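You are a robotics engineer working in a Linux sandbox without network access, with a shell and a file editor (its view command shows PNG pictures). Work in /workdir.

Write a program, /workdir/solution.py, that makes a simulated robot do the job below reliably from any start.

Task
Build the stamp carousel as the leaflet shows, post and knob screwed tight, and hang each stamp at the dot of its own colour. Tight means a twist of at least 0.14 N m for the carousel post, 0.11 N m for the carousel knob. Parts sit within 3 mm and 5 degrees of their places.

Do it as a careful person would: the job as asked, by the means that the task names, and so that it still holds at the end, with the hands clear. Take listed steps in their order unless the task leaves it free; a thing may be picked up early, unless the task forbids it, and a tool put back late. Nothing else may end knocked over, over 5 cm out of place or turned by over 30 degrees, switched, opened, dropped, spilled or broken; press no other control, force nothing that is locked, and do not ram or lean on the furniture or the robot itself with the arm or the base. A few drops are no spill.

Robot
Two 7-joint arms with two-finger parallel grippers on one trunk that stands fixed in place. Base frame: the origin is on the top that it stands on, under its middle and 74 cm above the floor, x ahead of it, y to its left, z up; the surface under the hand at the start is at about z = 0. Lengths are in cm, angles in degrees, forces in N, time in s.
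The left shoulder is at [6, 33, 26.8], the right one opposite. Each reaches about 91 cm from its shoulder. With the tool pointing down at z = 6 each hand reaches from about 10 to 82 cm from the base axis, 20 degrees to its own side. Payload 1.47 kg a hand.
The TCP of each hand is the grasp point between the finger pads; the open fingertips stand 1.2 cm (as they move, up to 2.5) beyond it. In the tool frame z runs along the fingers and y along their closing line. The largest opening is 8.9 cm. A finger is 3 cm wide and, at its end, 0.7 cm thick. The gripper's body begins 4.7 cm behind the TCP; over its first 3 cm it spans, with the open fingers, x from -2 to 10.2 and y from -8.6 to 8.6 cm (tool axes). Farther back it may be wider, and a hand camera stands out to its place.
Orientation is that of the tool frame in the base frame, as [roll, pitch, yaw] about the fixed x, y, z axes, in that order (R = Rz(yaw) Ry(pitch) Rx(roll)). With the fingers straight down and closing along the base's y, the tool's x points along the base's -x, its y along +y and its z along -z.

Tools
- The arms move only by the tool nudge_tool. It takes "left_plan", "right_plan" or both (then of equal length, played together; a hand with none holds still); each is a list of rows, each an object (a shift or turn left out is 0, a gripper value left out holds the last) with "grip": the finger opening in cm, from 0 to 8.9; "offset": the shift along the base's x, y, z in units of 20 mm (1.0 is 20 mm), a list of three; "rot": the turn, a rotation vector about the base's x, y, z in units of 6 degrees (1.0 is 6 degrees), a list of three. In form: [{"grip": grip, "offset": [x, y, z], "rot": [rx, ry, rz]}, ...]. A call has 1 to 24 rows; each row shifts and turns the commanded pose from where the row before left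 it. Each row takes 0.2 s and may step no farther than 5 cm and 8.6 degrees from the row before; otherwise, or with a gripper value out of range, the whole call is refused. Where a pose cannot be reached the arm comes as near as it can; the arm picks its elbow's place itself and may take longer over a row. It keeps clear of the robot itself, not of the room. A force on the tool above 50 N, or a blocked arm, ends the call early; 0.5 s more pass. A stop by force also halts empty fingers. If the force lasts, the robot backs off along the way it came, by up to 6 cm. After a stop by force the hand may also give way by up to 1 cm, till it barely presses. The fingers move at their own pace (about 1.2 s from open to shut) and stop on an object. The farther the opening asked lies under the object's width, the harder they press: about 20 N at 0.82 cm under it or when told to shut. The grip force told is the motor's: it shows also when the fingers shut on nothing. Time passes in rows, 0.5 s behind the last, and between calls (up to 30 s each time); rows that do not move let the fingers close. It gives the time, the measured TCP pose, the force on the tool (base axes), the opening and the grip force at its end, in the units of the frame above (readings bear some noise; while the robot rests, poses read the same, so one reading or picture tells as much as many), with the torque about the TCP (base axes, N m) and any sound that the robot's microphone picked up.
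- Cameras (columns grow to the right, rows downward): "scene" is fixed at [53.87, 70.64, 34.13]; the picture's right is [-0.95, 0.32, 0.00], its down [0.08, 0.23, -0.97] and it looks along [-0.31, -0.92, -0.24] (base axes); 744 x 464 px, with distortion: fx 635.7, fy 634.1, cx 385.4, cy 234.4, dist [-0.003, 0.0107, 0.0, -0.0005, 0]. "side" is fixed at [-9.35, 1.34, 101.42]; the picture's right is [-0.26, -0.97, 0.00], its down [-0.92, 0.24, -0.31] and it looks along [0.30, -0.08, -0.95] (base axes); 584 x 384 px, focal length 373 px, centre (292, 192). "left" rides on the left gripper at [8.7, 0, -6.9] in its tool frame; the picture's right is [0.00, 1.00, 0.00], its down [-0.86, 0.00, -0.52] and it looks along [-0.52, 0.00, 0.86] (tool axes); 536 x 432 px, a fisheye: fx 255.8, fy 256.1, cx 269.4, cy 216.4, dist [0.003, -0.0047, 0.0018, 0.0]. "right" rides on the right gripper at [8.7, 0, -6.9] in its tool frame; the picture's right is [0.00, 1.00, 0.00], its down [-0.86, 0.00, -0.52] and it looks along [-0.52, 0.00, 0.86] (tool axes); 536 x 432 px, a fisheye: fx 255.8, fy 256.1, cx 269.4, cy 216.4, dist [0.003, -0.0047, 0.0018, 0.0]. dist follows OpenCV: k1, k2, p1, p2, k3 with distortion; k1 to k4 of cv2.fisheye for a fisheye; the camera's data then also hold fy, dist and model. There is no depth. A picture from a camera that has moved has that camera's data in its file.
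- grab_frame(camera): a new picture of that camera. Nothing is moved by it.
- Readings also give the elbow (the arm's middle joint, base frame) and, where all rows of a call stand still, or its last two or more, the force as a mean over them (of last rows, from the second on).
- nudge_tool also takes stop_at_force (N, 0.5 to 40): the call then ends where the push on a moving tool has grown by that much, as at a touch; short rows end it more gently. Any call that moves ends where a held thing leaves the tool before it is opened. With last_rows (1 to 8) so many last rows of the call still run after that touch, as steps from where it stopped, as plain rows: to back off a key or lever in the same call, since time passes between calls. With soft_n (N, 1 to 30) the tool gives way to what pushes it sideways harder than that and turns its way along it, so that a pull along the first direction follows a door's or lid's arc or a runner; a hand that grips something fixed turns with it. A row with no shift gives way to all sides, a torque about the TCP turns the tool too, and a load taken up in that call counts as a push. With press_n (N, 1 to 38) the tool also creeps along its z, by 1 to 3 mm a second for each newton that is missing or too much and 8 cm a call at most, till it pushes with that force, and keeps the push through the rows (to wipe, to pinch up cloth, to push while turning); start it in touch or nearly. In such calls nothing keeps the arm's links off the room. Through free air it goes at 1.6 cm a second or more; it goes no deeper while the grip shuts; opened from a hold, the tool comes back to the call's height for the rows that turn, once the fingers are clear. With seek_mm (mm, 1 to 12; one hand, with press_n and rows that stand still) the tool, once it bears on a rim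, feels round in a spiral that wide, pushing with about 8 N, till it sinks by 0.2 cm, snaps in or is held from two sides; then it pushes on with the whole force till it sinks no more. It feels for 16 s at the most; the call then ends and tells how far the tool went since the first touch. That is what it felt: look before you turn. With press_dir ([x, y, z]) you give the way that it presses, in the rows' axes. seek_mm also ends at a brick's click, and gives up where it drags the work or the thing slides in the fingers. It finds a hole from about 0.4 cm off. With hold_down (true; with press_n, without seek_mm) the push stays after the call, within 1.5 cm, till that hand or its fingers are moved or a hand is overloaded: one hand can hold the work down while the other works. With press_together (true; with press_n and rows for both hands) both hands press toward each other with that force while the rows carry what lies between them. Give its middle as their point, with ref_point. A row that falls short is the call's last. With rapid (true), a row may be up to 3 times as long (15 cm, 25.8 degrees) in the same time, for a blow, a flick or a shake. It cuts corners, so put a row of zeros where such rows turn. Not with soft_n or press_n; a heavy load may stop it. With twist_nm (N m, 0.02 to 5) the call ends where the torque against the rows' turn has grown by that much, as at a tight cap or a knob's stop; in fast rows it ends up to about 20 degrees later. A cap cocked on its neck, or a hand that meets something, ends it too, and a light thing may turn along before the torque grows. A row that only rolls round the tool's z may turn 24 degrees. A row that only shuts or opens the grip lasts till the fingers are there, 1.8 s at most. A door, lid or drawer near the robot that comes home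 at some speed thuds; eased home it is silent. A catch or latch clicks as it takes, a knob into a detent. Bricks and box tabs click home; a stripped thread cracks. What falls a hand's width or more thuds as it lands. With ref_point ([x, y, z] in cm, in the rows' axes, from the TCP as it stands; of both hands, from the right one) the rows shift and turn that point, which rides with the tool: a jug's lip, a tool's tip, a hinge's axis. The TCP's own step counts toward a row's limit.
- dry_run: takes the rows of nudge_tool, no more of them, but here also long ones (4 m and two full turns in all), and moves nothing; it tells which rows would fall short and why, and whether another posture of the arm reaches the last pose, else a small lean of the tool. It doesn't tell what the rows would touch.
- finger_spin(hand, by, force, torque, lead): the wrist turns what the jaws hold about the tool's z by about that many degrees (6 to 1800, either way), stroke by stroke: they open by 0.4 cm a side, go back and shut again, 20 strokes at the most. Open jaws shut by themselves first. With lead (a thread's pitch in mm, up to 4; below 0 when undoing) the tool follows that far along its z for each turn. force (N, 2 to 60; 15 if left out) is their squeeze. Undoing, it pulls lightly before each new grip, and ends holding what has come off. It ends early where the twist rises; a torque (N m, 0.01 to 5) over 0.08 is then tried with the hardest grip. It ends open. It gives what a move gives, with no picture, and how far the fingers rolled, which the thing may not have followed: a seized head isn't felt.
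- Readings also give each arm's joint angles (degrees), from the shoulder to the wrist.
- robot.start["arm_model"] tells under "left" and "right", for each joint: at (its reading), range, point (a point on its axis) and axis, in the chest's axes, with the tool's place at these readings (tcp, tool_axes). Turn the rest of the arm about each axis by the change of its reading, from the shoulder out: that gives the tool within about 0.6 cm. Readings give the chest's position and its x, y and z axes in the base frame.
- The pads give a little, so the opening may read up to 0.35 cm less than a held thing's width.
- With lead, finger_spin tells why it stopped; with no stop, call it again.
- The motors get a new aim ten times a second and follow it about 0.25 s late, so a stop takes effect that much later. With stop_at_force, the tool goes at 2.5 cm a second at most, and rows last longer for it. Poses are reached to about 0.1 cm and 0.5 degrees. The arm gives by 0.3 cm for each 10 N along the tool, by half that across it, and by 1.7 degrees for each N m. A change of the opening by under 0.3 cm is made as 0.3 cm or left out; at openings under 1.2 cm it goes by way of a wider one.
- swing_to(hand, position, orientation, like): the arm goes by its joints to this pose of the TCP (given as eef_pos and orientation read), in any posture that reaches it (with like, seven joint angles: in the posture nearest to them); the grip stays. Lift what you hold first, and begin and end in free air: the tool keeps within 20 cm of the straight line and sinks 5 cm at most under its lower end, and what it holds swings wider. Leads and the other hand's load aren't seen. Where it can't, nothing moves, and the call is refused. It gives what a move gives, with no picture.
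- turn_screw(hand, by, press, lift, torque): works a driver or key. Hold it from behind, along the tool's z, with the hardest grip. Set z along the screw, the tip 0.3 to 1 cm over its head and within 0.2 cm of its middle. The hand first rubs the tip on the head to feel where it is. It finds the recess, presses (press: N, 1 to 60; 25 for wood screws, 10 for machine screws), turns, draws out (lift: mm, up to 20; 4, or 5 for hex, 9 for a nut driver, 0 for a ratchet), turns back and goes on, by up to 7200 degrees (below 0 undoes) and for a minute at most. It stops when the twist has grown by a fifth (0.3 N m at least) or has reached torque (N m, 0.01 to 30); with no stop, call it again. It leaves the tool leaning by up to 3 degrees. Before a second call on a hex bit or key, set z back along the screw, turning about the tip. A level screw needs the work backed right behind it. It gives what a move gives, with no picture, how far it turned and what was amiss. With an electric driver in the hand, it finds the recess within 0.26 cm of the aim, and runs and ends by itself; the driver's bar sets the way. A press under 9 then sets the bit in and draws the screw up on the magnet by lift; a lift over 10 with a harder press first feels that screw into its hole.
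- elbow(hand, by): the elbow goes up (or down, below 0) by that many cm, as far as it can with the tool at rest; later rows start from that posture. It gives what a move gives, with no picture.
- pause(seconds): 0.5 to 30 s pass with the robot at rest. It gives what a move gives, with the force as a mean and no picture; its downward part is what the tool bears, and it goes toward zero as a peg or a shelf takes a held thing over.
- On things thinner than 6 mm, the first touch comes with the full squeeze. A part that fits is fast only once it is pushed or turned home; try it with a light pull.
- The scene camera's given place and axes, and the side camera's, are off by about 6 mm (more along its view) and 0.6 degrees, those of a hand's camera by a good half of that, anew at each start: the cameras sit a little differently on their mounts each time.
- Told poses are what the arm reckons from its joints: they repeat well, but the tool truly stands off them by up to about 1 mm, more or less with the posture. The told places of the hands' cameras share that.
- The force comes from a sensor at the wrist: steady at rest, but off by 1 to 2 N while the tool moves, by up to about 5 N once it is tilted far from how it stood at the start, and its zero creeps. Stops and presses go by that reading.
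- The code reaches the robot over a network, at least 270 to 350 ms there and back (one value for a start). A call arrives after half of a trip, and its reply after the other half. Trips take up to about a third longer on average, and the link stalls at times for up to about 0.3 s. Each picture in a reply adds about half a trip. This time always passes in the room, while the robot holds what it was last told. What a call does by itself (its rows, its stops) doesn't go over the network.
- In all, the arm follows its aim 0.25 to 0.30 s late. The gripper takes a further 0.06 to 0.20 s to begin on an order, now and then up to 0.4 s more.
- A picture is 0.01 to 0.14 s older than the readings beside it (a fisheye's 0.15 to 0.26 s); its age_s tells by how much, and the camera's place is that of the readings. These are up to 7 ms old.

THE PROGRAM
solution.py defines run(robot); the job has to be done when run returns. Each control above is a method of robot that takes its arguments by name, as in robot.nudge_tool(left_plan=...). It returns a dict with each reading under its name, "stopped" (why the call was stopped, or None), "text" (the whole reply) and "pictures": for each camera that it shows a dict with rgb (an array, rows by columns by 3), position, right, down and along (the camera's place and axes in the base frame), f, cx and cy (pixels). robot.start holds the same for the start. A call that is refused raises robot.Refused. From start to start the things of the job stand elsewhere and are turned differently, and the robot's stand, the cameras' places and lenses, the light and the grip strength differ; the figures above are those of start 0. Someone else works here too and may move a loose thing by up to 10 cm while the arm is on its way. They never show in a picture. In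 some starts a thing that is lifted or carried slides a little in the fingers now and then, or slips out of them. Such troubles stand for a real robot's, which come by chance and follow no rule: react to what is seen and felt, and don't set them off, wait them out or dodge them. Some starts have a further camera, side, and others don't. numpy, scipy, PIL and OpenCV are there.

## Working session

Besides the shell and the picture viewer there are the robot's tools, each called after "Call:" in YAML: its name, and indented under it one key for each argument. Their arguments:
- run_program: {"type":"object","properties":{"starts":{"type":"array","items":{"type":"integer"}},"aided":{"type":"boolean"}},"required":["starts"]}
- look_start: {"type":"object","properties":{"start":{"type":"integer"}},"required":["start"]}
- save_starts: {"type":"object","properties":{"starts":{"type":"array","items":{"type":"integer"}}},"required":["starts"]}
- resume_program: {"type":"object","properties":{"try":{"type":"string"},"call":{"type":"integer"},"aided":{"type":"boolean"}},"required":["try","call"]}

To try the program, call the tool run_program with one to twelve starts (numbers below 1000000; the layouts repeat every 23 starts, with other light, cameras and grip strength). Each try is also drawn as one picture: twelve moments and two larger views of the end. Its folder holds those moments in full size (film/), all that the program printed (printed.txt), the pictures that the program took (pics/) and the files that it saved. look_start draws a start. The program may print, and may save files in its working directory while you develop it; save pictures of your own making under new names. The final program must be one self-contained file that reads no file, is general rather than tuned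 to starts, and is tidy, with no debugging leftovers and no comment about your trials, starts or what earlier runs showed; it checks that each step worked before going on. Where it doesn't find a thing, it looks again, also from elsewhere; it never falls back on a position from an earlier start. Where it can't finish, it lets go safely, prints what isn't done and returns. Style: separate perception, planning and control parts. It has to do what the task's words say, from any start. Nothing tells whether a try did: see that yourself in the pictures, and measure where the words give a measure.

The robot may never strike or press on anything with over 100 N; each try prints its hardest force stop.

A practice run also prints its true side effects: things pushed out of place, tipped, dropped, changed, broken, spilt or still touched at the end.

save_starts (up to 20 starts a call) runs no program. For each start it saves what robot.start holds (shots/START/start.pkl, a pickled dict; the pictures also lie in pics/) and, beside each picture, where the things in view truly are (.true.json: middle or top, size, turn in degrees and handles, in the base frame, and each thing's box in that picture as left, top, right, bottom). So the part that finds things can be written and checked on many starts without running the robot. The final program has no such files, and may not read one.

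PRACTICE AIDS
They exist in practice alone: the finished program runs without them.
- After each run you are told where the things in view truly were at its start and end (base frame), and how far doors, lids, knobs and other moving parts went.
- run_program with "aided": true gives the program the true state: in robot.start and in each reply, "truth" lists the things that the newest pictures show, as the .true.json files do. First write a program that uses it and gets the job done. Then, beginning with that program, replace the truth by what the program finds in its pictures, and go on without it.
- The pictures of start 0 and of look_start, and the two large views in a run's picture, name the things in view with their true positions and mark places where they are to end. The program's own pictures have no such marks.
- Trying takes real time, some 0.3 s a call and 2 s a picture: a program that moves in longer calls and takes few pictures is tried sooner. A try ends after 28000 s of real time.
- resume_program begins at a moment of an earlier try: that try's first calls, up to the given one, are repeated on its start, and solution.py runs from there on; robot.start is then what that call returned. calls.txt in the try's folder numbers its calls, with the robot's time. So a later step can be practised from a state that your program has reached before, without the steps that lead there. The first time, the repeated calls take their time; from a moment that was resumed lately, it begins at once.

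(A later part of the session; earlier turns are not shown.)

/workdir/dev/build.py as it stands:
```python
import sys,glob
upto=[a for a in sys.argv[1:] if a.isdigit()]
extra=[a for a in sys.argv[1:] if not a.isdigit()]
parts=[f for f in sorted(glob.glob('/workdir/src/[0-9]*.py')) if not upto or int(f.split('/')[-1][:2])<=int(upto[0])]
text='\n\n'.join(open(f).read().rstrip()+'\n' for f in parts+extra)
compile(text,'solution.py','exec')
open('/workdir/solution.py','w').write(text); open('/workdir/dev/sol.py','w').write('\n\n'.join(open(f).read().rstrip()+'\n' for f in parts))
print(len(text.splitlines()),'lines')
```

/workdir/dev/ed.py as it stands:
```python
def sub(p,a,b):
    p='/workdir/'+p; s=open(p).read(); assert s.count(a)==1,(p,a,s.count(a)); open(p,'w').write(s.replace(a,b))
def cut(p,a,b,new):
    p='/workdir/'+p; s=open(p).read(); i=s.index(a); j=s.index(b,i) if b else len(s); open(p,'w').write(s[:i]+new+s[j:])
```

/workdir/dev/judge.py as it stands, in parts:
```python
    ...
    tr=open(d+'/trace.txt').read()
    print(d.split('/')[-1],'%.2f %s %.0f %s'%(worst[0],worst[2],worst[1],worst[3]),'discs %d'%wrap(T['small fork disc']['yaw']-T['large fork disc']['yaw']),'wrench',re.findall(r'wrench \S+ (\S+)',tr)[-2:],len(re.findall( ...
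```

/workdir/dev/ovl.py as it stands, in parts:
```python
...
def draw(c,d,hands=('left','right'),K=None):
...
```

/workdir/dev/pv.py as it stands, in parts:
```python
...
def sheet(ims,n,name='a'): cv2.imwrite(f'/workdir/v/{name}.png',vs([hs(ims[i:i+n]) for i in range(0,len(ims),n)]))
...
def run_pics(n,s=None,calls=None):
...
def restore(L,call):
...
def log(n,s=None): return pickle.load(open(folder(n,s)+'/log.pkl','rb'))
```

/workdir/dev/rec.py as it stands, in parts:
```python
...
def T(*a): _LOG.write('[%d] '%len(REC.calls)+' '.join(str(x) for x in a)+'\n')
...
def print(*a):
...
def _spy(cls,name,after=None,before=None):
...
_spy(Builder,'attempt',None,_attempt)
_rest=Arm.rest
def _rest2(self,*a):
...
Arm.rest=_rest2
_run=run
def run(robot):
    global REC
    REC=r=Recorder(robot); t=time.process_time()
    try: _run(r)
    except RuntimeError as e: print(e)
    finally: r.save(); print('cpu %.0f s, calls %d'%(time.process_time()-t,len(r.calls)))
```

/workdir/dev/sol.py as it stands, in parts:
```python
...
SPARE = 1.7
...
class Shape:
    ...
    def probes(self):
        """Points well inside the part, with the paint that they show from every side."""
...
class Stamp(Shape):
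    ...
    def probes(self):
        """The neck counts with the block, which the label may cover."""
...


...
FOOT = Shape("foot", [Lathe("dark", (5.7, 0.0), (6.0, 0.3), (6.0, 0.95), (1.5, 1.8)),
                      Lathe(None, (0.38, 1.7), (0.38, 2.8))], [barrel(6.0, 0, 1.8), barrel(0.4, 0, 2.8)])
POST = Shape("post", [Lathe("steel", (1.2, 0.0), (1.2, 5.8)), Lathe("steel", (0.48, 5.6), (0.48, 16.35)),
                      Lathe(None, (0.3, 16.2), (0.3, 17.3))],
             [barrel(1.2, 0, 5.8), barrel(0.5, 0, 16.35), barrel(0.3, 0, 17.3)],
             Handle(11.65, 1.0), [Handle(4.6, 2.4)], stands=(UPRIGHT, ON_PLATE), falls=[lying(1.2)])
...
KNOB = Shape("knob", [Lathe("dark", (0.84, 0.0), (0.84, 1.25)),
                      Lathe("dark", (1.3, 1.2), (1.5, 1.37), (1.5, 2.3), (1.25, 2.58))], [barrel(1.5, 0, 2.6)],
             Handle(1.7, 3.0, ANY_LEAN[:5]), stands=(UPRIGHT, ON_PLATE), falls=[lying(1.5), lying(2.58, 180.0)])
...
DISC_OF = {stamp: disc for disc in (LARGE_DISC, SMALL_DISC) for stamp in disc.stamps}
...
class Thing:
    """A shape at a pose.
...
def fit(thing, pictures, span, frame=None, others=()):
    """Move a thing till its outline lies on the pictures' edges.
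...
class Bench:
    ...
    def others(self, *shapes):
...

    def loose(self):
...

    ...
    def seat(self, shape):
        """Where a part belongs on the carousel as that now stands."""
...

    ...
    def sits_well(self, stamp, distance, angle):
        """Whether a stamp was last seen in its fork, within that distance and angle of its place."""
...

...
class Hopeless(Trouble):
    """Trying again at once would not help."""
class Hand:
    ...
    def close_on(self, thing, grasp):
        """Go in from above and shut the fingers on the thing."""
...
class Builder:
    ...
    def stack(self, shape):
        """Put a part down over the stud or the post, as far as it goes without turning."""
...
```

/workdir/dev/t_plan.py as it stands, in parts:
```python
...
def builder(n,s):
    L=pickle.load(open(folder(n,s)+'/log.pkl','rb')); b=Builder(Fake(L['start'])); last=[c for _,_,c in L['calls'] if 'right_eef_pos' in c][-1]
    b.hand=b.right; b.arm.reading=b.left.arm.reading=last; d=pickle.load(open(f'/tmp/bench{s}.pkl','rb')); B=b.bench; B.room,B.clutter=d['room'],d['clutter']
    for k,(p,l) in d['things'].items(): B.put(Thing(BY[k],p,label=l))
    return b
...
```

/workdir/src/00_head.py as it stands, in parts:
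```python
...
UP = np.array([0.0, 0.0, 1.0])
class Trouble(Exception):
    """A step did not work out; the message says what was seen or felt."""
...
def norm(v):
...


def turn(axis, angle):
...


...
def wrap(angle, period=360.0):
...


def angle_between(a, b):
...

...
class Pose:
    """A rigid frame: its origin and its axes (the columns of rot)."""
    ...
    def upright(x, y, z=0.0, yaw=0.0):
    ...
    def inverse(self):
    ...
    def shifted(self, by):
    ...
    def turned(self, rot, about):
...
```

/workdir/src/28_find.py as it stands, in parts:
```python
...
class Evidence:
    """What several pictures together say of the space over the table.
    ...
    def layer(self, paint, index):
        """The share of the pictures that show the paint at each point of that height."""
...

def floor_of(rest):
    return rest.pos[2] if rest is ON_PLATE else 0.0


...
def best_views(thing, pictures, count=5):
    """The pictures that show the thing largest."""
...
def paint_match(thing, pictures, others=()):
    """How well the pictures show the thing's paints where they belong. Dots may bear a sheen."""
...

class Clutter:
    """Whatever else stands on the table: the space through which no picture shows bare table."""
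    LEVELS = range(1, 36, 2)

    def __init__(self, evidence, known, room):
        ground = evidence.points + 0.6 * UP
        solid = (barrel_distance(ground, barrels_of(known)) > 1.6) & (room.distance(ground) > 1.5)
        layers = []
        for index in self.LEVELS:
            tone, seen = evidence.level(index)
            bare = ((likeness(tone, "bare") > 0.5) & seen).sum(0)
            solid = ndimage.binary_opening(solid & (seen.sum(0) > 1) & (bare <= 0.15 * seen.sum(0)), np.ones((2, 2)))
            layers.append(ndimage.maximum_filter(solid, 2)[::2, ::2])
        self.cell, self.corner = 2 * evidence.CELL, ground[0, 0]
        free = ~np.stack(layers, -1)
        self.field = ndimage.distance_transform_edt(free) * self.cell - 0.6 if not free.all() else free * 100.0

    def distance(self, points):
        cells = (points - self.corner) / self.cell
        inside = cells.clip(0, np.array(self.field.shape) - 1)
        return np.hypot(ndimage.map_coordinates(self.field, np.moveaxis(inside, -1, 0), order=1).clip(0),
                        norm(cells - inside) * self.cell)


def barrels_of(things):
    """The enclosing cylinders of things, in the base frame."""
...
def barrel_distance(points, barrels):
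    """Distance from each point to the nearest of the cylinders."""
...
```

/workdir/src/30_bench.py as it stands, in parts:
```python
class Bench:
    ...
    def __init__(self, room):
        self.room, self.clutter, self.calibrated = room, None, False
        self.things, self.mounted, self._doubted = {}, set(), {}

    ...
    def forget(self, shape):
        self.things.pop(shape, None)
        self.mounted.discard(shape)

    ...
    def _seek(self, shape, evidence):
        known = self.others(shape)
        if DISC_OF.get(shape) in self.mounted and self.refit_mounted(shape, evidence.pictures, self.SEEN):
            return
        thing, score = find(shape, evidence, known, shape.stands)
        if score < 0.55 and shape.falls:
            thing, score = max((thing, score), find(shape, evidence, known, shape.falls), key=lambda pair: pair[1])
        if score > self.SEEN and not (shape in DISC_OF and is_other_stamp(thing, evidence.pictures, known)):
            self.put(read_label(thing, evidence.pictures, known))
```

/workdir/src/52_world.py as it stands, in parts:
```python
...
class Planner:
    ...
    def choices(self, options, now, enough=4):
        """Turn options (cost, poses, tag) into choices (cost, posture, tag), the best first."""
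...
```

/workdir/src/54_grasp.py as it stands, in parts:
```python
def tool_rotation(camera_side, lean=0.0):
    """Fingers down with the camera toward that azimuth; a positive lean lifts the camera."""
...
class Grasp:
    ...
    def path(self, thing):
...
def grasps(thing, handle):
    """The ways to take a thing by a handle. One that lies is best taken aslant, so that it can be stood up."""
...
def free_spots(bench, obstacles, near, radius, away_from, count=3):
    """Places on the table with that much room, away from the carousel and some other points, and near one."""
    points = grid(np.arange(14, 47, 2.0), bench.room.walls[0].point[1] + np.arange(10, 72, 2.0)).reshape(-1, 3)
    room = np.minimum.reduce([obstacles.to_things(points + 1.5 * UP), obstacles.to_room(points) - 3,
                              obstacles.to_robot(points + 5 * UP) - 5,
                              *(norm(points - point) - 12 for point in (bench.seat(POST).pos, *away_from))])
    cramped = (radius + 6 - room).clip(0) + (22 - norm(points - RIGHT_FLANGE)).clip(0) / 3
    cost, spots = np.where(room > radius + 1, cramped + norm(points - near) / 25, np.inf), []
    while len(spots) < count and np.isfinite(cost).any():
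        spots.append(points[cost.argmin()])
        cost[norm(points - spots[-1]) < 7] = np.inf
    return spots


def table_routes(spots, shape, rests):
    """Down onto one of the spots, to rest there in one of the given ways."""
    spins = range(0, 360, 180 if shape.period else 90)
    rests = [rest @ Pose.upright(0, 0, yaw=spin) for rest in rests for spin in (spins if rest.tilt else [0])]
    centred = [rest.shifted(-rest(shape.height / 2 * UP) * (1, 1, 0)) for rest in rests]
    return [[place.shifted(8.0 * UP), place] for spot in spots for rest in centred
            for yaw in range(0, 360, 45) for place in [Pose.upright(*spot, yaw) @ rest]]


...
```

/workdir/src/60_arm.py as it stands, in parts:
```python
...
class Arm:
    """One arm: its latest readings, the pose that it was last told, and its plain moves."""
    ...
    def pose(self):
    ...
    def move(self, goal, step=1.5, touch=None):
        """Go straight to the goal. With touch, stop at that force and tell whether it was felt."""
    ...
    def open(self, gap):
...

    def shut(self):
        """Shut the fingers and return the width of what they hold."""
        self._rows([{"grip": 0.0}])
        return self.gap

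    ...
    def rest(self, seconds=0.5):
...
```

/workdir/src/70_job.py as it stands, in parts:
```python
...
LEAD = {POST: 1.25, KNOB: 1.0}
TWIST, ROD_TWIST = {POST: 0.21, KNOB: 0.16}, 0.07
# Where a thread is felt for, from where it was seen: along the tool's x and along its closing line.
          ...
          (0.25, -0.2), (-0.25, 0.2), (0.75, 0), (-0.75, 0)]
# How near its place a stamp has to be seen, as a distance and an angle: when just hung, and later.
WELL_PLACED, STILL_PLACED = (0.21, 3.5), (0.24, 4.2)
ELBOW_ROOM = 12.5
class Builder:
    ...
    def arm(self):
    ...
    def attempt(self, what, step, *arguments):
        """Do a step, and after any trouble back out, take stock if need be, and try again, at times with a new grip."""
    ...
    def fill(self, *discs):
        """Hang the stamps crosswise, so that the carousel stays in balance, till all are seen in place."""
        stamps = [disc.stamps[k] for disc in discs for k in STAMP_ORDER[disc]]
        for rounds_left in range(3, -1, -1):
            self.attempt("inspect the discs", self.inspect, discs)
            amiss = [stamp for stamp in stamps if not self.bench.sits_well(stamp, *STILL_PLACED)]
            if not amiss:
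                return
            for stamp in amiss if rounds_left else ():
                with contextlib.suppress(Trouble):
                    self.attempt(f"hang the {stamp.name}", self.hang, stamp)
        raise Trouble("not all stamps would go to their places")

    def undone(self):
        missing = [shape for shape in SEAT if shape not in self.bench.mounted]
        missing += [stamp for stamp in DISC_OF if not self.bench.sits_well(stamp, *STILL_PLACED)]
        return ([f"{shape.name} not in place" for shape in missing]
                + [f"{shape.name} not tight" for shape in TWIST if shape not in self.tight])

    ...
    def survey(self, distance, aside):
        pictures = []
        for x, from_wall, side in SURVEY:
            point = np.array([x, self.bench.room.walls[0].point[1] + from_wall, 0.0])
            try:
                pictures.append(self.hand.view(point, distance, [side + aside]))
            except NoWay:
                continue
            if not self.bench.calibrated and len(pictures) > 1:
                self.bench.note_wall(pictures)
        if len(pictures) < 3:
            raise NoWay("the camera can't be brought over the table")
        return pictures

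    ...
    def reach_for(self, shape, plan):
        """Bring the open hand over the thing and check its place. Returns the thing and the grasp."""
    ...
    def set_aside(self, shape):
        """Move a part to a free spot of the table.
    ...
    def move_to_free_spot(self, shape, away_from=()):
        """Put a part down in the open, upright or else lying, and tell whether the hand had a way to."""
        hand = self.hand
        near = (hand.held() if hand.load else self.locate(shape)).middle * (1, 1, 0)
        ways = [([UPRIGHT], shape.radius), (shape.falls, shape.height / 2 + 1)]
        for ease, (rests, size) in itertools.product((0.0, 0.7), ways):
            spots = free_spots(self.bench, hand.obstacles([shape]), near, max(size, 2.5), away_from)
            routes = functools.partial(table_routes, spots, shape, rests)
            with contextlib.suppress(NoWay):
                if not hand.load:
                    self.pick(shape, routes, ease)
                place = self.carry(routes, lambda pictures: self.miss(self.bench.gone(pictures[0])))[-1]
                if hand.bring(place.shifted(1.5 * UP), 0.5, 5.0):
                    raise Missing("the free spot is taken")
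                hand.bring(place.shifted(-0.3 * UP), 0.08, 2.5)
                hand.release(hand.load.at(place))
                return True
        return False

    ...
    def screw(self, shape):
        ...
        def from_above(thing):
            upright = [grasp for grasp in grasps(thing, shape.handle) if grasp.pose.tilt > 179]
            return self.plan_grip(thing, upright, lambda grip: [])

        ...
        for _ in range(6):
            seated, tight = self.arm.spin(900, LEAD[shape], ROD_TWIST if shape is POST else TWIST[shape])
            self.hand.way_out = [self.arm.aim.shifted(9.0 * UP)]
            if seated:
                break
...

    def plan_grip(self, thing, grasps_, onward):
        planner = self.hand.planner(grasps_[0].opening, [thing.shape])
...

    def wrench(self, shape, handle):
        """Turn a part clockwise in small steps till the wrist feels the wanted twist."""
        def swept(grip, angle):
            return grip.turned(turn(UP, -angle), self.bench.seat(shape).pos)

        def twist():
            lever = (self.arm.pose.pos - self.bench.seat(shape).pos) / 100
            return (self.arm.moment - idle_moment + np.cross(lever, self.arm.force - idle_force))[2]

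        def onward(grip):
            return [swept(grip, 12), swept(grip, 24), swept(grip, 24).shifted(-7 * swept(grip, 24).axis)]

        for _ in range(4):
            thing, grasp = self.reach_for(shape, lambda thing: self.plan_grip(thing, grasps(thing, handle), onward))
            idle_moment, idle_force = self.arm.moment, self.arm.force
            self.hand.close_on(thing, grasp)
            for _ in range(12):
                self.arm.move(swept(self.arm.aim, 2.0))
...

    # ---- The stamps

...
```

```bash
cd /workdir; cat > dev/e.py <<'E'
from ed import *
# wrench by differential
cut('src/70_job.py',"    def wrench(self","    # ---- The stamps",'''    def wrench(self, shape, handle):
        """Turn a part clockwise, stroke by stroke, till it bears the wanted twist and some more."""
        def swept(grip):
            return grip.turned(turn(UP, -STROKE), self.bench.seat(shape).pos)

        self.hand.close_on(*self.reach_for(shape, lambda thing: self.plan_grip(thing, grasps(thing, handle), swept)))
        grip = self.arm.aim
        for reserve in np.linspace(RESERVE, RESERVE / 2, 8):
            self.arm.shut()
            self.arm.move(swept(grip))
            twist = self.arm.unload(handle.width + handle.spare, self.bench.seat(shape).pos)
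            self.arm.move(grip)
            if twist >= TIGHT[shape] + reserve:
                return
        raise Trouble(f"the {shape.name} does not take the twist")

''')
sub('src/70_job.py',"TWIST, ROD_TWIST = {POST: 0.21, KNOB: 0.16}, 0.07","""# Twists in N m: what counts as tight, how much more is put on, and how much the post's rod takes from the fingers.
TIGHT, RESERVE, ROD_TWIST = {POST: 0.14, KNOB: 0.11}, 0.045, 0.07
STROKE = 10.0""")
sub('src/70_job.py',"for shape in TWIST if","for shape in TIGHT if")
sub('src/70_job.py',"ROD_TWIST if shape is POST else TWIST[shape])","ROD_TWIST if shape is POST else TIGHT[shape] + RESERVE)")
sub('src/70_job.py',"return self.plan_grip(thing, upright, lambda grip: [])","return self.plan_grip(thing, upright)")
cut('src/70_job.py',"    def plan_grip(","    def wrench",'''    def plan_grip(self, thing, candidates, onward=lambda grip: grip):
        """Choices for gripping a mounted part, such that the tool can go on to where the function says."""
        planner = self.hand.planner(candidates[0].opening, [thing.shape])
        paths = {grasp: grasp.path(thing) for grasp in candidates}
        options = [(grasp.cost, [*path, onward(path[-1])], grasp) for grasp, path in paths.items()]
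        return planner.choices(options, self.arm.joints)

''')
sub('src/60_arm.py',"    def shut(self):",'''    def unload(self, gap, axis):
        """Open the fingers, and return the clockwise twist that they gave about the upright through a point.

        It is felt as the change on letting go, since the wrist's sensor is steady only while the tool rests.
        """
        self.rest()
        moment, force = self.moment, self.force
        self.open(gap)
        self.rest()
        return (moment - self.moment + np.cross((self.pose.pos - axis) / 100, force - self.force))[2]

    def shut(self):''')
cut('dev/rec.py',"_rest=Arm.rest","_run=run","_spy(Arm,'unload',lambda self,r,pre,*a: T('  wrench . %.3f F'%r,pre-self.force),lambda self,*a: self.force)\nimport resource\n")
sub('dev/rec.py',"print('cpu %.0f s, calls %d'%(time.process_time()-t,len(r.calls)))","T('cpu %.0f s, calls %d, rss %d'%(time.process_time()-t,len(r.calls),resource.getrusage(0).ru_maxrss/1024))")
sub('dev/judge.py',"    L=pickle","    if not os.path.exists(d+'/log.pkl'): continue\n    L=pickle")
sub('dev/judge.py',"tr)[-2:],len(re.findall('wrench',tr)),","tr),re.findall(r'rss \\d+',tr),")
# tolerance
sub('src/70_job.py',"""when just hung, and later.
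WELL_PLACED, STILL_PLACED = (0.21, 3.5), (0.24, 4.2)""","""when just hung, later, and at the least.
WELL_PLACED, STILL_PLACED, TOLERANCE = (0.21, 3.5), (0.24, 4.2), (0.3, 5.0)""")
cut('src/70_job.py',"        for rounds_left in range(3, -1, -1):","    def undone","""        for limits in (STILL_PLACED, STILL_PLACED, STILL_PLACED, TOLERANCE):
            self.attempt("inspect the discs", self.inspect, discs)
            amiss = [stamp for stamp in stamps if not self.bench.sits_well(stamp, *limits)]
            if not amiss:
                return
            for stamp in amiss if limits is not TOLERANCE else ():
                with contextlib.suppress(Trouble):
                    self.attempt(f"hang the {stamp.name}", self.hang, stamp)
        raise Trouble("not all stamps would go to their places")

""")
sub('src/70_job.py',"for stamp in DISC_OF if not self.bench.sits_well(stamp, *STILL_PLACED)]","for stamp in DISC_OF if not self.bench.sits_well(stamp, *TOLERANCE)]")
sub('src/70_job.py',"""        except NoWay:
            self.set_aside(shape)
""","""        except NoWay as trouble:
            if shape in DISC_OF and self.bench.sits_well(shape, *TOLERANCE):
                raise Hopeless(f"the {shape.name} can't be hung any better") from trouble
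            self.set_aside(shape)
""")
# lying orientation
sub('src/54_grasp.py','''def table_routes(spots, shape, rests):
    """Down onto one of the spots, to rest there in one of the given ways."""''','''def handy_spots(planner, spots, now):
    """Those of the spots where a part that lies along x can be taken from its top end, to be stood up."""
    grips = {spot: Pose(spot((3.5, 0, 3.0)), tool_rotation(spot.yaw + 180, 50)) for spot in spots}
    options = [(0.0, [grip.shifted(-10 * grip.axis), grip], spot) for spot, grip in grips.items()]
    return list(dict.fromkeys(spot for _, _, spot in planner.choices(options, now, len(spots))))


def table_routes(spots, shape, rests):
    """Down onto one of the spots, to rest there in one of the given ways."""''')
sub('src/54_grasp.py',"""    return [[place.shifted(8.0 * UP), place] for spot in spots for rest in centred
            for yaw in range(0, 360, 45) for place in [Pose.upright(*spot, yaw) @ rest]]""","""    return [[(spot @ rest).shifted(8.0 * UP), spot @ rest] for spot in spots for rest in centred]""")
sub('src/54_grasp.py',"""np.inf
    return spots""","""np.inf
    return [Pose.upright(*spot, yaw) for spot in spots for yaw in range(0, 360, 45)]""")
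sub('src/54_grasp.py','"""Places on the table with','"""Poses on the table with')
sub('src/70_job.py',"""            routes = functools.partial(table_routes""","""            if rests is shape.falls:
                planner = self.right.planner(shape.handle.width + SPARE, [shape])
                spots = handy_spots(planner, spots, self.right.arm.joints) if ease == 0 else spots
            routes = functools.partial(table_routes""")
E
cd dev && python3 e.py && cd .. && python3 dev/build.py dev/rec.py && cat dev/t_plan.py && cd dev && python3 -c "
from pv import *
print(tool_rotation(180,50))"
```

```text
2477 lines
from pv import *
BY={s.name:s for s in KIT}
def builder(n,s):
    L=pickle.load(open(folder(n,s)+'/log.pkl','rb')); b=Builder(Fake(L['start'])); last=[c for _,_,c in L['calls'] if 'right_eef_pos' in c][-1]
    b.hand=b.right; b.arm.reading=b.left.arm.reading=last; d=pickle.load(open(f'/tmp/bench{s}.pkl','rb')); B=b.bench; B.room,B.clutter=d['room'],d['clutter']
    for k,(p,l) in d['things'].items(): B.put(Thing(BY[k],p,label=l))
    return b
def desc(g): return '%d/%d%s'%(round(g.pose.yaw),round(np.degrees(np.arctan2(g.pose.rot[2,0],-g.pose.rot[2,2]))),'s' if len(g.exit)>1 else '')
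def plan(b,shape,routes,now,ease=0):
    t=b.bench.things[shape]; ex=exits(t,b.bench,b.hand.obstacles([shape])); fr=b.free(shape,routes)
    return list(itertools.islice((c for h in t.handles for c in plan_pick(b.hand.planner(h.width+h.spare,[shape],ease=ease),t,h,ex,fr,now)),2))
def spare(b,shape,rests=[UPRIGHT]):
    return table_routes(free_spots(b.bench,b.hand.obstacles([shape]),b.bench.things[shape].middle*(1,1,0),max(2.5,shape.radius if rests[0] is UPRIGHT else shape.height/2+1),()),shape,rests)
if __name__=='__main__':
  for n,s in SETS[int(sys.argv[1]):int(sys.argv[2])]:
    b=builder(n,s); B=b.bench; out=[]; t0=time.time(); now=b.arm.joints
    def pick(shape,routes,quiet=True):
        global now
        t=time.time(); ch=plan(b,shape,routes,now)
        if not ch:
            ch=plan(b,shape,spare(b,shape),now)
            return '%s NONE at %s d%.0f wall %.0f -> %s'%(shape.name[:5],B.things[shape].pose.pos[:2].round(),norm(B.things[shape].pose.pos-(6,-33,0)),B.room.walls[0].distance(B.things[shape].pose.pos),desc(ch[0][2]) if ch else 'NEVER')
        pl=b.hand.planner(shape.handle.width+1.7); w=pl.way(now,ch[0][1])
        if not w or time.time()-t>8: print(' ',s,shape.name,bool(w),now.round(),ch[0][1].round(),pl.chain.pose(now).pos.round(),pl.chain.pose(ch[0][1]).pos.round(),pl.clearance(np.linspace(now,ch[0][1],12)).round(1),len(pl._stopovers(now,ch[0][1],2,80)))
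        now=ch[0][1]
        if quiet and w and len(w)<4 and ch[0][0]<5 and len(ch[0][2].exit)==1 and time.time()-t<8: return ''
        return '%s %s %.1f%s %.0fs'%(shape.name[:3],desc(ch[0][2]),ch[0][0],'' if w and len(w)<4 else ' way%s'%(w and len(w)),time.time()-t)
    c=B.things[FOOT].pose.pos
    for sh in B.loose():
        if norm((B.things[sh].middle-c)[:2])<ELBOW_ROOM and sh not in (POST,LARGE_DISC):
            r=spare(b,sh); out.append('aside:'+pick(sh,r)); B.put(B.things[sh].at(r[0][-1]))
    for sh in [POST,LARGE_DISC,*[LARGE_DISC.stamps[k] for k in STAMP_ORDER[LARGE_DISC]],SPACER,SMALL_DISC,KNOB,*SMALL_DISC.stamps]:
        out.append(pick(sh,stack_routes(B,sh) if sh in SEAT else hanging_routes(B,sh))); B.forget(sh); B.put(Thing(sh,B.seat(sh)),True)
        if sh is POST:
            t=B.things[POST]; sw=lambda g,a:g.turned(turn(UP,-a),t.pose.pos)
            ch=b.plan_grip(t,grasps(t,COLLAR),lambda g:[sw(g,12),sw(g,24)]); out.append('collar '+(desc(ch[0][2])+' %.1f'%ch[0][0] if ch else 'NONE'))
    t1=time.time()
    if len(sys.argv)>3:
        for sh in list(DISC_OF)[::2]: out.append('re:'+pick(sh,hanging_routes(B,sh),False))
        out.append('views '+str([bool(b.hand.planner().choices(view_options(c+10.3*UP,23,[a],-15),now,2)) for a in range(0,360,60)]))
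    print(s,'%.0fs'%(t1-t0),' | '.join(o for o in out if o))
[[-0.64  0.   -0.77]
 [ 0.    1.    0.  ]
 [ 0.77  0.   -0.64]]
```

```bash
cd /workdir; cat > dev/e.py <<'E'
from ed import *
sub('src/28_find.py','''class Clutter:''','''def find_astray(shape, evidence, known):
    """Like find, for a shape that rests in no usual way, since it leans or lies on something else."""
    def share(paint, points):
        cells = np.moveaxis((points - corner) / evidence.CELL, -1, 0)
        return ndimage.map_coordinates(volumes[paint], cells, order=1).mean(-1)

    def likeliest(middles, rots, count):
        shares = [share(paint, middles[:, None] + (points - core) @ rots.transpose(0, 2, 1))
                  for paint, points in shape.probes[:2]]
        over_table = middles[:, 2] + (rots[:, 2] @ (shape.hull - core).T).min(1) > -0.4
        best = np.argsort(-np.prod(0.08 + np.array(shares), 0) * over_table)[:count]
        return middles[best], rots[best]

    levels, barrels, rng = range(32), barrels_of(known), np.random.default_rng(0)
    corner, core = evidence.points[0, 0] + evidence.CELL / 2 * UP, shape.probes[0][1].mean(0)
    free = [barrel_distance(evidence.points + (k + 0.5) * evidence.CELL * UP, barrels) > 0 for k in levels]
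    volumes = {paint: np.stack([evidence.layer(paint, k) * evidence.odds * free[k] for k in levels], -1)
               for paint, _ in shape.probes[:2]}
    dense = ndimage.uniform_filter(volumes[shape.probes[0][0]], 4)
    peaks = np.argwhere((dense == ndimage.maximum_filter(dense, 9)) & (dense > 0.4))
    found = [(None, 0.0)]
    for peak in peaks[np.argsort(-dense[tuple(peaks.T)])[:4]]:
        middles, rots = corner + peak[None] * evidence.CELL, np.eye(3)[None]
        for shift, angle, kept in ((0.6, 180, 40), (0.3, 20, 40), (0.15, 10, 1)):
            turns = Rotation.from_rotvec(rng.normal(0, angle, (4000, 3)), degrees=True).as_matrix()
            middles, rots = likeliest(np.resize(middles, (4000, 3)) + rng.normal(0, shift, (4000, 3)),
                                      turns @ np.resize(rots, turns.shape), kept)
        rough = Pose(middles[0] - rots[0] @ core, rots[0])
        views = best_views(Thing(shape, rough), evidence.pictures)
        for spin in range(0, max(shape.period, 1), 45):
            thing = Thing(shape, rough @ Pose.upright(0, 0, yaw=spin))
            for span in ((0.6, 0.6, 0.6, 12, 12, 25), (0.3, 0.3, 0.3, 5, 5, 10)):
                thing = fit(thing, views, span, Pose(thing.middle, thing.pose.rot), known)
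            found.append((thing, thing.support * paint_match(thing, views, known)))
    return max(found, key=lambda pair: pair[1])


class Clutter:''')
E
cd dev && python3 e.py && cd .. && python3 dev/build.py dev/rec.py && cd dev && cat > t_astray.py <<'E'
from pv import *
import resource
def stock(n,s,call):
    L=log(n,s); P,_=run_pics(n,s,range(call-32,call+1)); b=restore(L,call); return b,P[-9:]
if __name__=='__main__':
  for a in sys.argv[1:]:
    n,s,call=map(int,a.split('/')[:3]); b,P=stock(n,s,call); B=b.bench; ev=Evidence(P,B.room); want=a.split('/')[3:]
    for sh in B.loose():
        if want and sh.name.split()[0] not in want: continue
        t0=time.time(); t,sc=find_astray(sh,ev,B.others(sh)); k=B.things[sh]
        if t is None: print(sh.name,'none'); continue
        print('%-12s tilt %3.0f score %.2f off %.2f axis %.0f spin %.0f  %.0fs'%(sh.name,k.pose.tilt,sc,norm(t.middle-k.middle),angle_between(t.pose.axis,k.pose.axis),wrap((k.pose.inverse()@t.pose).yaw,sh.period or 1),time.time()-t0))
  print(resource.getrusage(0).ru_maxrss/1024)
E
python3 t_astray.py 34/41/256
```

```text
2514 lines
small disc   tilt   0 score 0.20 off 30.29 axis 127 spin -100  27s
blue stamp   tilt 101 score 0.11 off 46.47 axis 149 spin 53  9s
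orange stamp tilt   0 score 0.17 off 29.61 axis 68 spin 90  7s
white stamp  tilt   0 score 0.41 off 63.66 axis 62 spin 87  8s
purple stamp tilt   0 score 0.11 off 42.38 axis 52 spin 44  8s
red stamp    tilt   0 score 0.10 off 15.95 axis 46 spin -14  7s
black stamp  tilt   0 score 0.25 off 14.79 axis 40 spin -78  8s
yellow stamp tilt   0 score 0.17 off 26.71 axis 82 spin 52  8s
teal stamp   tilt   0 score 0.10 off 26.59 axis 100 spin 20  8s
brown stamp  tilt   0 score 0.30 off 56.50 axis 103 spin -56  8s
grey stamp   tilt   0 score 0.80 off 0.05 axis 1 spin 0  8s
pink stamp   tilt   0 score 0.12 off 48.36 axis 52 spin 62  8s
spacer       tilt   0 score 0.24 off 26.31 axis 89 spin 0  3s
green stamp  tilt   0 score 0.11 off 57.54 axis 52 spin 5  8s
knob         tilt   0 score 0.18 off 25.35 axis 107 spin 0  3s
490.1015625
```

```bash
cd /workdir/dev; cat > t_x.py <<'E'
from t_astray import *
b,P=stock(34,41,256); B=b.bench; ev=Evidence(P,B.room)
V=np.stack([ev.layer('wood',k)*ev.odds for k in range(32)],-1)
ims=[]
for d in (ndimage.uniform_filter(V,4), ndimage.uniform_filter(V,3)-ndimage.uniform_filter(V,13,mode='constant')*2):
    ims.append(cv2.resize(cv2.applyColorMap((d.max(-1).clip(0,1)*255).astype(np.uint8),cv2.COLORMAP_TURBO),None,fx=2,fy=2))
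    print([round(float(ndimage.maximum_filter(d,3)[tuple(np.round((t.pose(.7*UP)-ev.points[0,0])/.4-(0,0,.5)).astype(int))]),2) for t in B.others() if t.shape in DISC_OF])
sheet(ims,2)
E
python3 t_x.py
```

```text
[0.59, 0.87, 0.86, 0.98, 0.96, 0.89, 1.0, 0.52, 0.95, 1.0, 1.0, 0.87]
[0.3, 0.56, 0.39, 0.57, 0.55, 0.61, 0.56, 0.43, 0.59, 0.65, 0.59, 0.46]
```

View /workdir/v/a.png

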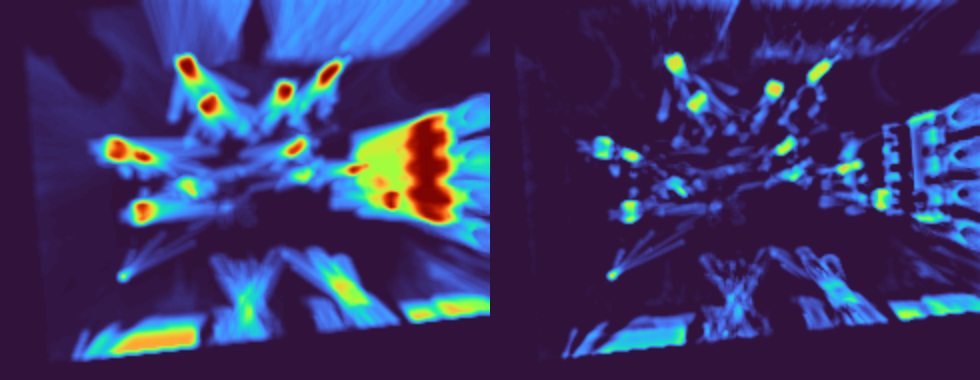

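```bash
cd /workdir; cat > dev/e.py <<'E'
from ed import *
cut('src/28_find.py','def find_astray','class Clutter:','''def find_astray(shape, evidence, known):
    """Like find, for a shape that rests in no usual way, since it leans or lies on something else."""
    found = [(None, 0.0)]
    for _, rough in evidence.free_matches(shape, barrels_of(known))[:3]:
        views = best_views(Thing(shape, rough), evidence.pictures)
        for spin in range(0, 180 if shape in DISC_OF else 1, 45) if views else ():
            thing = Thing(shape, rough @ Pose.upright(0, 0, yaw=spin))
            for span in ((0.6, 0.6, 0.6, 12, 12, 25), (0.3, 0.3, 0.3, 5, 5, 10)):
                thing = fit(thing, views, span, Pose(thing.middle, thing.pose.rot), known)
            found.append((thing, thing.support * paint_match(thing, views, known)))
    return max(found, key=lambda pair: pair[1])


''')
sub('src/28_find.py','''

def floor_of(rest):''','''
    def _blobs(self, paint, levels):
        """Where in the space over the table the paint shows more than it does round about."""
        volume = np.stack([self.layer(paint, index) for index in range(levels)], -1)
        return (volume - 2 * ndimage.uniform_filter(volume, 13, mode="constant")).clip(0)

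    def free_matches(self, shape, barrels, levels=34, count=3000):
        """Likely poses of any kind for a shape outside the barrels, with their scores, the best first."""
        def score(middles, rots):
            total = 1.0 * (middles[:, 2] + (rots[:, 2] @ (shape.hull - core).T).min(1) > -0.4)
            for (_, points), volume in zip(shape.probes, volumes):
                cells = (middles[:, None] + (points - core) @ rots.transpose(0, 2, 1) - corner) / self.CELL
                total *= 0.08 + ndimage.map_coordinates(volume, np.moveaxis(cells, -1, 0), order=1).mean(1)
            return total

        corner, core = self.points[0, 0] + self.CELL / 2 * UP, shape.probes[0][1].mean(0)
        free = np.stack([barrel_distance(self.points + (index + 0.5) * self.CELL * UP, barrels) * self.odds > 0.1
                         for index in range(levels)], -1)
        volumes = [self._blobs(paint, levels) * free for paint, _ in shape.probes]
        dense, rng, matches = ndimage.uniform_filter(volumes[0], 3), np.random.default_rng(0), []
        peaks = np.argwhere((dense == ndimage.maximum_filter(dense, 9)) & (dense > 0.15))
        for peak in peaks[np.argsort(-dense[tuple(peaks.T)])[:40]]:
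            middles, rots = corner + peak * self.CELL, np.eye(3)
            for shift, angle in ((0.6, 180), (0.3, 20), (0.15, 10)):
                turns = Rotation.from_rotvec(rng.normal(0, angle, (count, 3)), degrees=True).as_matrix()
                middles = np.resize(middles, (count, 3)) + rng.normal(0, shift, (count, 3))
                rots = turns @ np.resize(rots, turns.shape)
                scores = score(middles, rots)
                best = np.argsort(-scores)[:40]
                middles, rots = middles[best], rots[best]
            matches.append((scores.max(), Pose(middles[0] - rots[0] @ core, rots[0])))
        return sorted(matches, key=lambda match: -match[0])


def floor_of(rest):''')
E
cd dev && python3 e.py && cd .. && python3 dev/build.py dev/rec.py && cd dev && (python3 t_astray.py 34/41/256 > /tmp/a1 & python3 t_astray.py 34/27/587/brown 31/4/344/green 31/4/402/green 32/22/289/white 29/12/217/purple 29/16/336/spacer 32/15/545/blue/purple; wait; cat /tmp/a1)
```

```text
2522 lines
brown stamp  tilt  88 score 0.67 off 0.07 axis 1 spin 1  19s
green stamp  tilt  88 score 0.66 off 0.07 axis 1 spin 3  21s
green stamp  tilt  88 score 0.34 off 0.72 axis 14 spin -2  21s
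white stamp  tilt  88 score 0.22 off 53.26 axis 167 spin 16  19s
purple stamp tilt  88 score 0.69 off 0.13 axis 0 spin 1  20s
spacer       tilt  90 score 0.50 off 95.99 axis 85 spin 0  14s
purple stamp tilt 101 score 0.66 off 0.02 axis 0 spin 0  19s
474.13671875
small disc   tilt   0 score 0.67 off 0.07 axis 0 spin 0  19s
blue stamp   tilt 101 score 0.60 off 0.02 axis 1 spin 0  9s
orange stamp tilt   0 score 0.70 off 0.05 axis 1 spin 0  9s
white stamp  tilt   0 score 0.24 off 59.95 axis 105 spin -20  7s
purple stamp tilt   0 score 0.67 off 0.05 axis 1 spin 0  9s
red stamp    tilt   0 score 0.79 off 0.05 axis 1 spin -0  9s
black stamp  tilt   0 score 0.75 off 0.03 axis 0 spin -0  9s
yellow stamp tilt   0 score 0.80 off 0.03 axis 1 spin 0  9s
teal stamp   tilt   0 score 0.69 off 0.02 axis 0 spin 0  8s
brown stamp  tilt   0 score 0.77 off 0.22 axis 1 spin 0  8s
grey stamp   tilt   0 score 0.81 off 0.05 axis 1 spin 0  9s
pink stamp   tilt   0 score 0.79 off 0.03 axis 0 spin -0  8s
spacer       tilt   0 score 0.97 off 0.06 axis 0 spin 0  4s
green stamp  tilt   0 score 0.76 off 0.11 axis 1 spin -0  9s
knob         tilt   0 score 0.96 off 0.43 axis 46 spin 0  4s
493.58984375
```

```bash
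cd /workdir; cat > dev/e.py <<'E'
from ed import *
sub('src/28_find.py','''def find_astray(shape, evidence, known):
    """Like find, for a shape that rests in no usual way, since it leans or lies on something else."""
    found = [(None, 0.0)]
    for _, rough in evidence.free_matches(shape, barrels_of(known))[:3]:''','''def find_astray(shape, evidence, known, places):
    """Like find, for a shape that has come to lean or lie on something else, not far from one of the places."""
    near, found = np.min([norm(evidence.points - place) for place in places], 0) < 20, [(None, 0.0)]
    for _, rough in evidence.free_matches(shape, near, barrels_of(known))[:4]:''')
sub('src/28_find.py',"def free_matches(self, shape, barrels, levels=34, count=3000):","def free_matches(self, shape, area, barrels, levels=34, count=3000):")
sub('src/28_find.py','"""Likely poses of any kind for a shape outside the barrels, with their scores, the best first."""','"""Likely poses of any kind over the area and outside the barrels, with their scores, the best first."""')
sub('src/28_find.py',"""np.stack([barrel_distance(self.points + (index + 0.5) * self.CELL * UP, barrels) * self.odds > 0.1
                         for index in range(levels)], -1)""","""np.stack([barrel_distance(self.points + (index + 0.5) * self.CELL * UP, barrels) > 0.1
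                         for index in range(levels)], -1) & (area & (self.odds > 0))[..., None]""")
sub('src/28_find.py',"[np.argsort(-dense[tuple(peaks.T)])[:40]]","[np.argsort(-dense[tuple(peaks.T)])[:20]]")
sub('src/30_bench.py',"""        if score > self.SEEN and not (shape in DISC_OF""","""        if score < 0.55 and shape in self._last_seen and shape.handle:
            places = [self._last_seen[shape], *(other.middle for other in known if other.shape is FOOT)]
            astray, match = find_astray(shape, evidence, known, places)
            thing, score = (astray, match) if match > max(score + 0.12, 0.42) else (thing, score)
        if score > self.SEEN and not (shape in DISC_OF""")
sub('src/30_bench.py',"self.things, self.mounted, self._doubted = {}, set(), {}","self.things, self.mounted, self._doubted, self._last_seen = {}, set(), {}, {}")
sub('src/30_bench.py',"        self.things.pop(shape, None)\n","        if shape in self.things:\n            self._last_seen[shape] = self.things.pop(shape).middle\n")
sub('dev/t_astray.py',"B.others(sh));","B.others(sh),[B.things[sh].middle+(5,5,0),B.things[FOOT].middle]);")
E
cd dev && python3 e.py && cd .. && python3 dev/build.py dev/rec.py && cd dev && (python3 t_astray.py 34/41/256/white/knob/small 34/27/587/brown 31/4/402/green > /tmp/a1 & python3 t_astray.py  32/22/289/white 29/16/336/spacer ; wait; cat /tmp/a1); cat > t_x.py <<'E'
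from t_astray import *
ims=[]
for n,s,c,nm in ((31,4,402,'green stamp'),(29,16,336,'spacer')):
    b,P=stock(n,s,c); B=b.bench; t=B.things[BY[nm]]
    print([x for _,_,k in log(n,s)['calls'][:c] for x in k.get('truth') or [] if nm[:5] in x['name']][-1], t.middle)
    ims+=[draw(p,[t],B.others(t.shape),3,(90,90),t.middle) for p in best_views(t,P,4)]
sheet(ims,4)
E
python3 t_x.py
```

```text
2527 lines
white stamp  tilt  88 score 0.25 off 18.92 axis 57 spin 81  20s
spacer       tilt  90 score 0.17 off 21.26 axis 43 spin -0  15s
390.859375
small disc   tilt   0 score 0.65 off 0.09 axis 0 spin 0  19s
white stamp  tilt   0 score 0.20 off 3.81 axis 95 spin 22  11s
knob         tilt   0 score 0.94 off 0.44 axis 48 spin 0  4s
brown stamp  tilt  88 score 0.70 off 0.04 axis 2 spin -2  18s
green stamp  tilt  88 score 0.34 off 0.72 axis 14 spin -2  18s
463.3203125
{'name': 'green knob stamp', 'centre': [38.2, 8.6, 1.1], 'size': [4.0, 2.3, 6.7], 'yaw': 4.0, 'tilt': 88, 'foot_top_z': [-0.2, 2.4]} [38.29  8.74  1.07]
{'name': 'spacer tube', 'centre': [41.3, -50.4, 3.1], 'size': [2.1, 2.1, 6.2], 'yaw': -90.0, 'tilt': 0, 'foot_top_z': [0.0, 6.2]} [ 59.38 -69.46   1.03]
```

View /workdir/v/a.png

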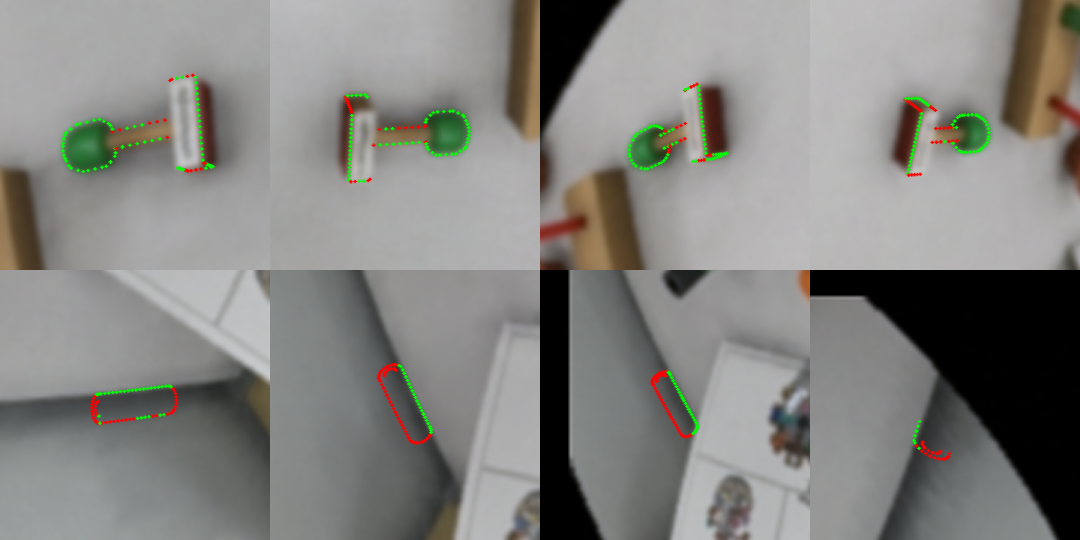

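```bash
cd /workdir; cat > dev/e.py <<'E'
from ed import *
cut('src/28_find.py','    def _blobs','def floor_of','''    def free_matches(self, shape, lead, area, barrels, levels=34, count=3000):
        """Likely poses of any kind over the area and outside the barrels, the best first.

        They are sought round the blobs of one of the shape's paints, the one with the number lead.
        """
        def score(middles, rots):
            total = 1.0 * (middles[:, 2] + (rots[:, 2] @ (shape.hull - core).T).min(1) > -0.4)
            for (_, points), volume in zip(shape.probes, volumes):
                cells = (middles[:, None] + (points - core) @ rots.transpose(0, 2, 1) - corner) / self.CELL
                total *= 0.08 + ndimage.map_coordinates(volume, np.moveaxis(cells, -1, 0), order=1).mean(1)
            return total

        corner, core = self.points[0, 0] + self.CELL / 2 * UP, shape.probes[lead][1].mean(0)
        free = np.stack([barrel_distance(self.points + (index + 0.5) * self.CELL * UP, barrels) > 0.1
                         for index in range(levels)], -1) & (area & (self.odds > 0))[..., None]
        volumes = [np.stack([self.layer(paint, index) for index in range(levels)], -1) for paint, _ in shape.probes]
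        volumes[lead] = (volumes[lead] - 2 * ndimage.uniform_filter(volumes[lead], 13, mode="constant")).clip(0)
        volumes = [volume * free for volume in volumes]
        dense, rng, matches = ndimage.uniform_filter(volumes[lead], 3), np.random.default_rng(0), []
        peaks = np.argwhere((dense == ndimage.maximum_filter(dense, 9)) & (dense > 0.15))
        for peak in peaks[np.argsort(-dense[tuple(peaks.T)])[:15]]:
            middles, rots = corner + peak * self.CELL, np.eye(3)
            for shift, angle in ((0.6, 180), (0.3, 20), (0.15, 10)):
                turns = Rotation.from_rotvec(rng.normal(0, angle, (count, 3)), degrees=True).as_matrix()
                middles = np.resize(middles, (count, 3)) + rng.normal(0, shift, (count, 3))
                rots = turns @ np.resize(rots, turns.shape)
                scores = score(middles, rots)
                best = np.argsort(-scores)[:40]
                middles, rots = middles[best], rots[best]
            matches.append((scores.max(), Pose(middles[0] - rots[0] @ core, rots[0])))
        return [pose for _, pose in sorted(matches, key=lambda match: -match[0])]


''')
cut('src/28_find.py','    for _, rough in evidence.free_matches','    return max(found','''    for lead in range(len(shape.probes[:2])):
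        for rough in evidence.free_matches(shape, lead, near, barrels_of(known))[:2]:
            views = best_views(Thing(shape, rough), evidence.pictures)
            for spin in range(0, 180 if shape in DISC_OF else 1, 45) if views else ():
                thing = Thing(shape, rough @ Pose.upright(0, 0, yaw=spin))
                for span in ((0.6, 0.6, 0.6, 14, 14, 25), (0.3, 0.3, 0.3, 6, 6, 10)):
                    thing = fit(thing, views, span, Pose(thing.middle, thing.pose.rot), known)
                found.append((thing, thing.support * paint_match(thing, views, known)))
''')
E
cd dev && python3 e.py && cd .. && python3 dev/build.py dev/rec.py && cd dev && (python3 t_astray.py 34/41/256/white/knob/grey/black/brown/blue 34/27/587/brown  > /tmp/a1 & python3 t_astray.py  32/22/289/white 31/4/402/green 33/28/173/white/grey/black; wait; cat /tmp/a1)
```

```text
2528 lines
white stamp  tilt  88 score 0.49 off 0.43 axis 4 spin 4  24s
green stamp  tilt  88 score 0.32 off 4.18 axis 167 spin 85  25s
white stamp  tilt   0 score 0.27 off 3.94 axis 71 spin -38  26s
black stamp  tilt   0 score 0.73 off 0.05 axis 0 spin -0  14s
grey stamp   tilt   0 score 0.76 off 0.13 axis 1 spin 0  13s
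443.52734375
blue stamp   tilt 101 score 0.64 off 0.04 axis 1 spin 0  24s
white stamp  tilt   0 score 0.19 off 2.72 axis 102 spin -36  13s
black stamp  tilt   0 score 0.75 off 0.03 axis 0 spin -0  15s
brown stamp  tilt   0 score 0.77 off 0.22 axis 1 spin 0  12s
grey stamp   tilt   0 score 0.81 off 0.05 axis 1 spin 0  14s
knob         tilt   0 score 1.01 off 0.13 axis 1 spin -0  8s
brown stamp  tilt  88 score 0.70 off 0.07 axis 1 spin 0  23s
434.79296875
```

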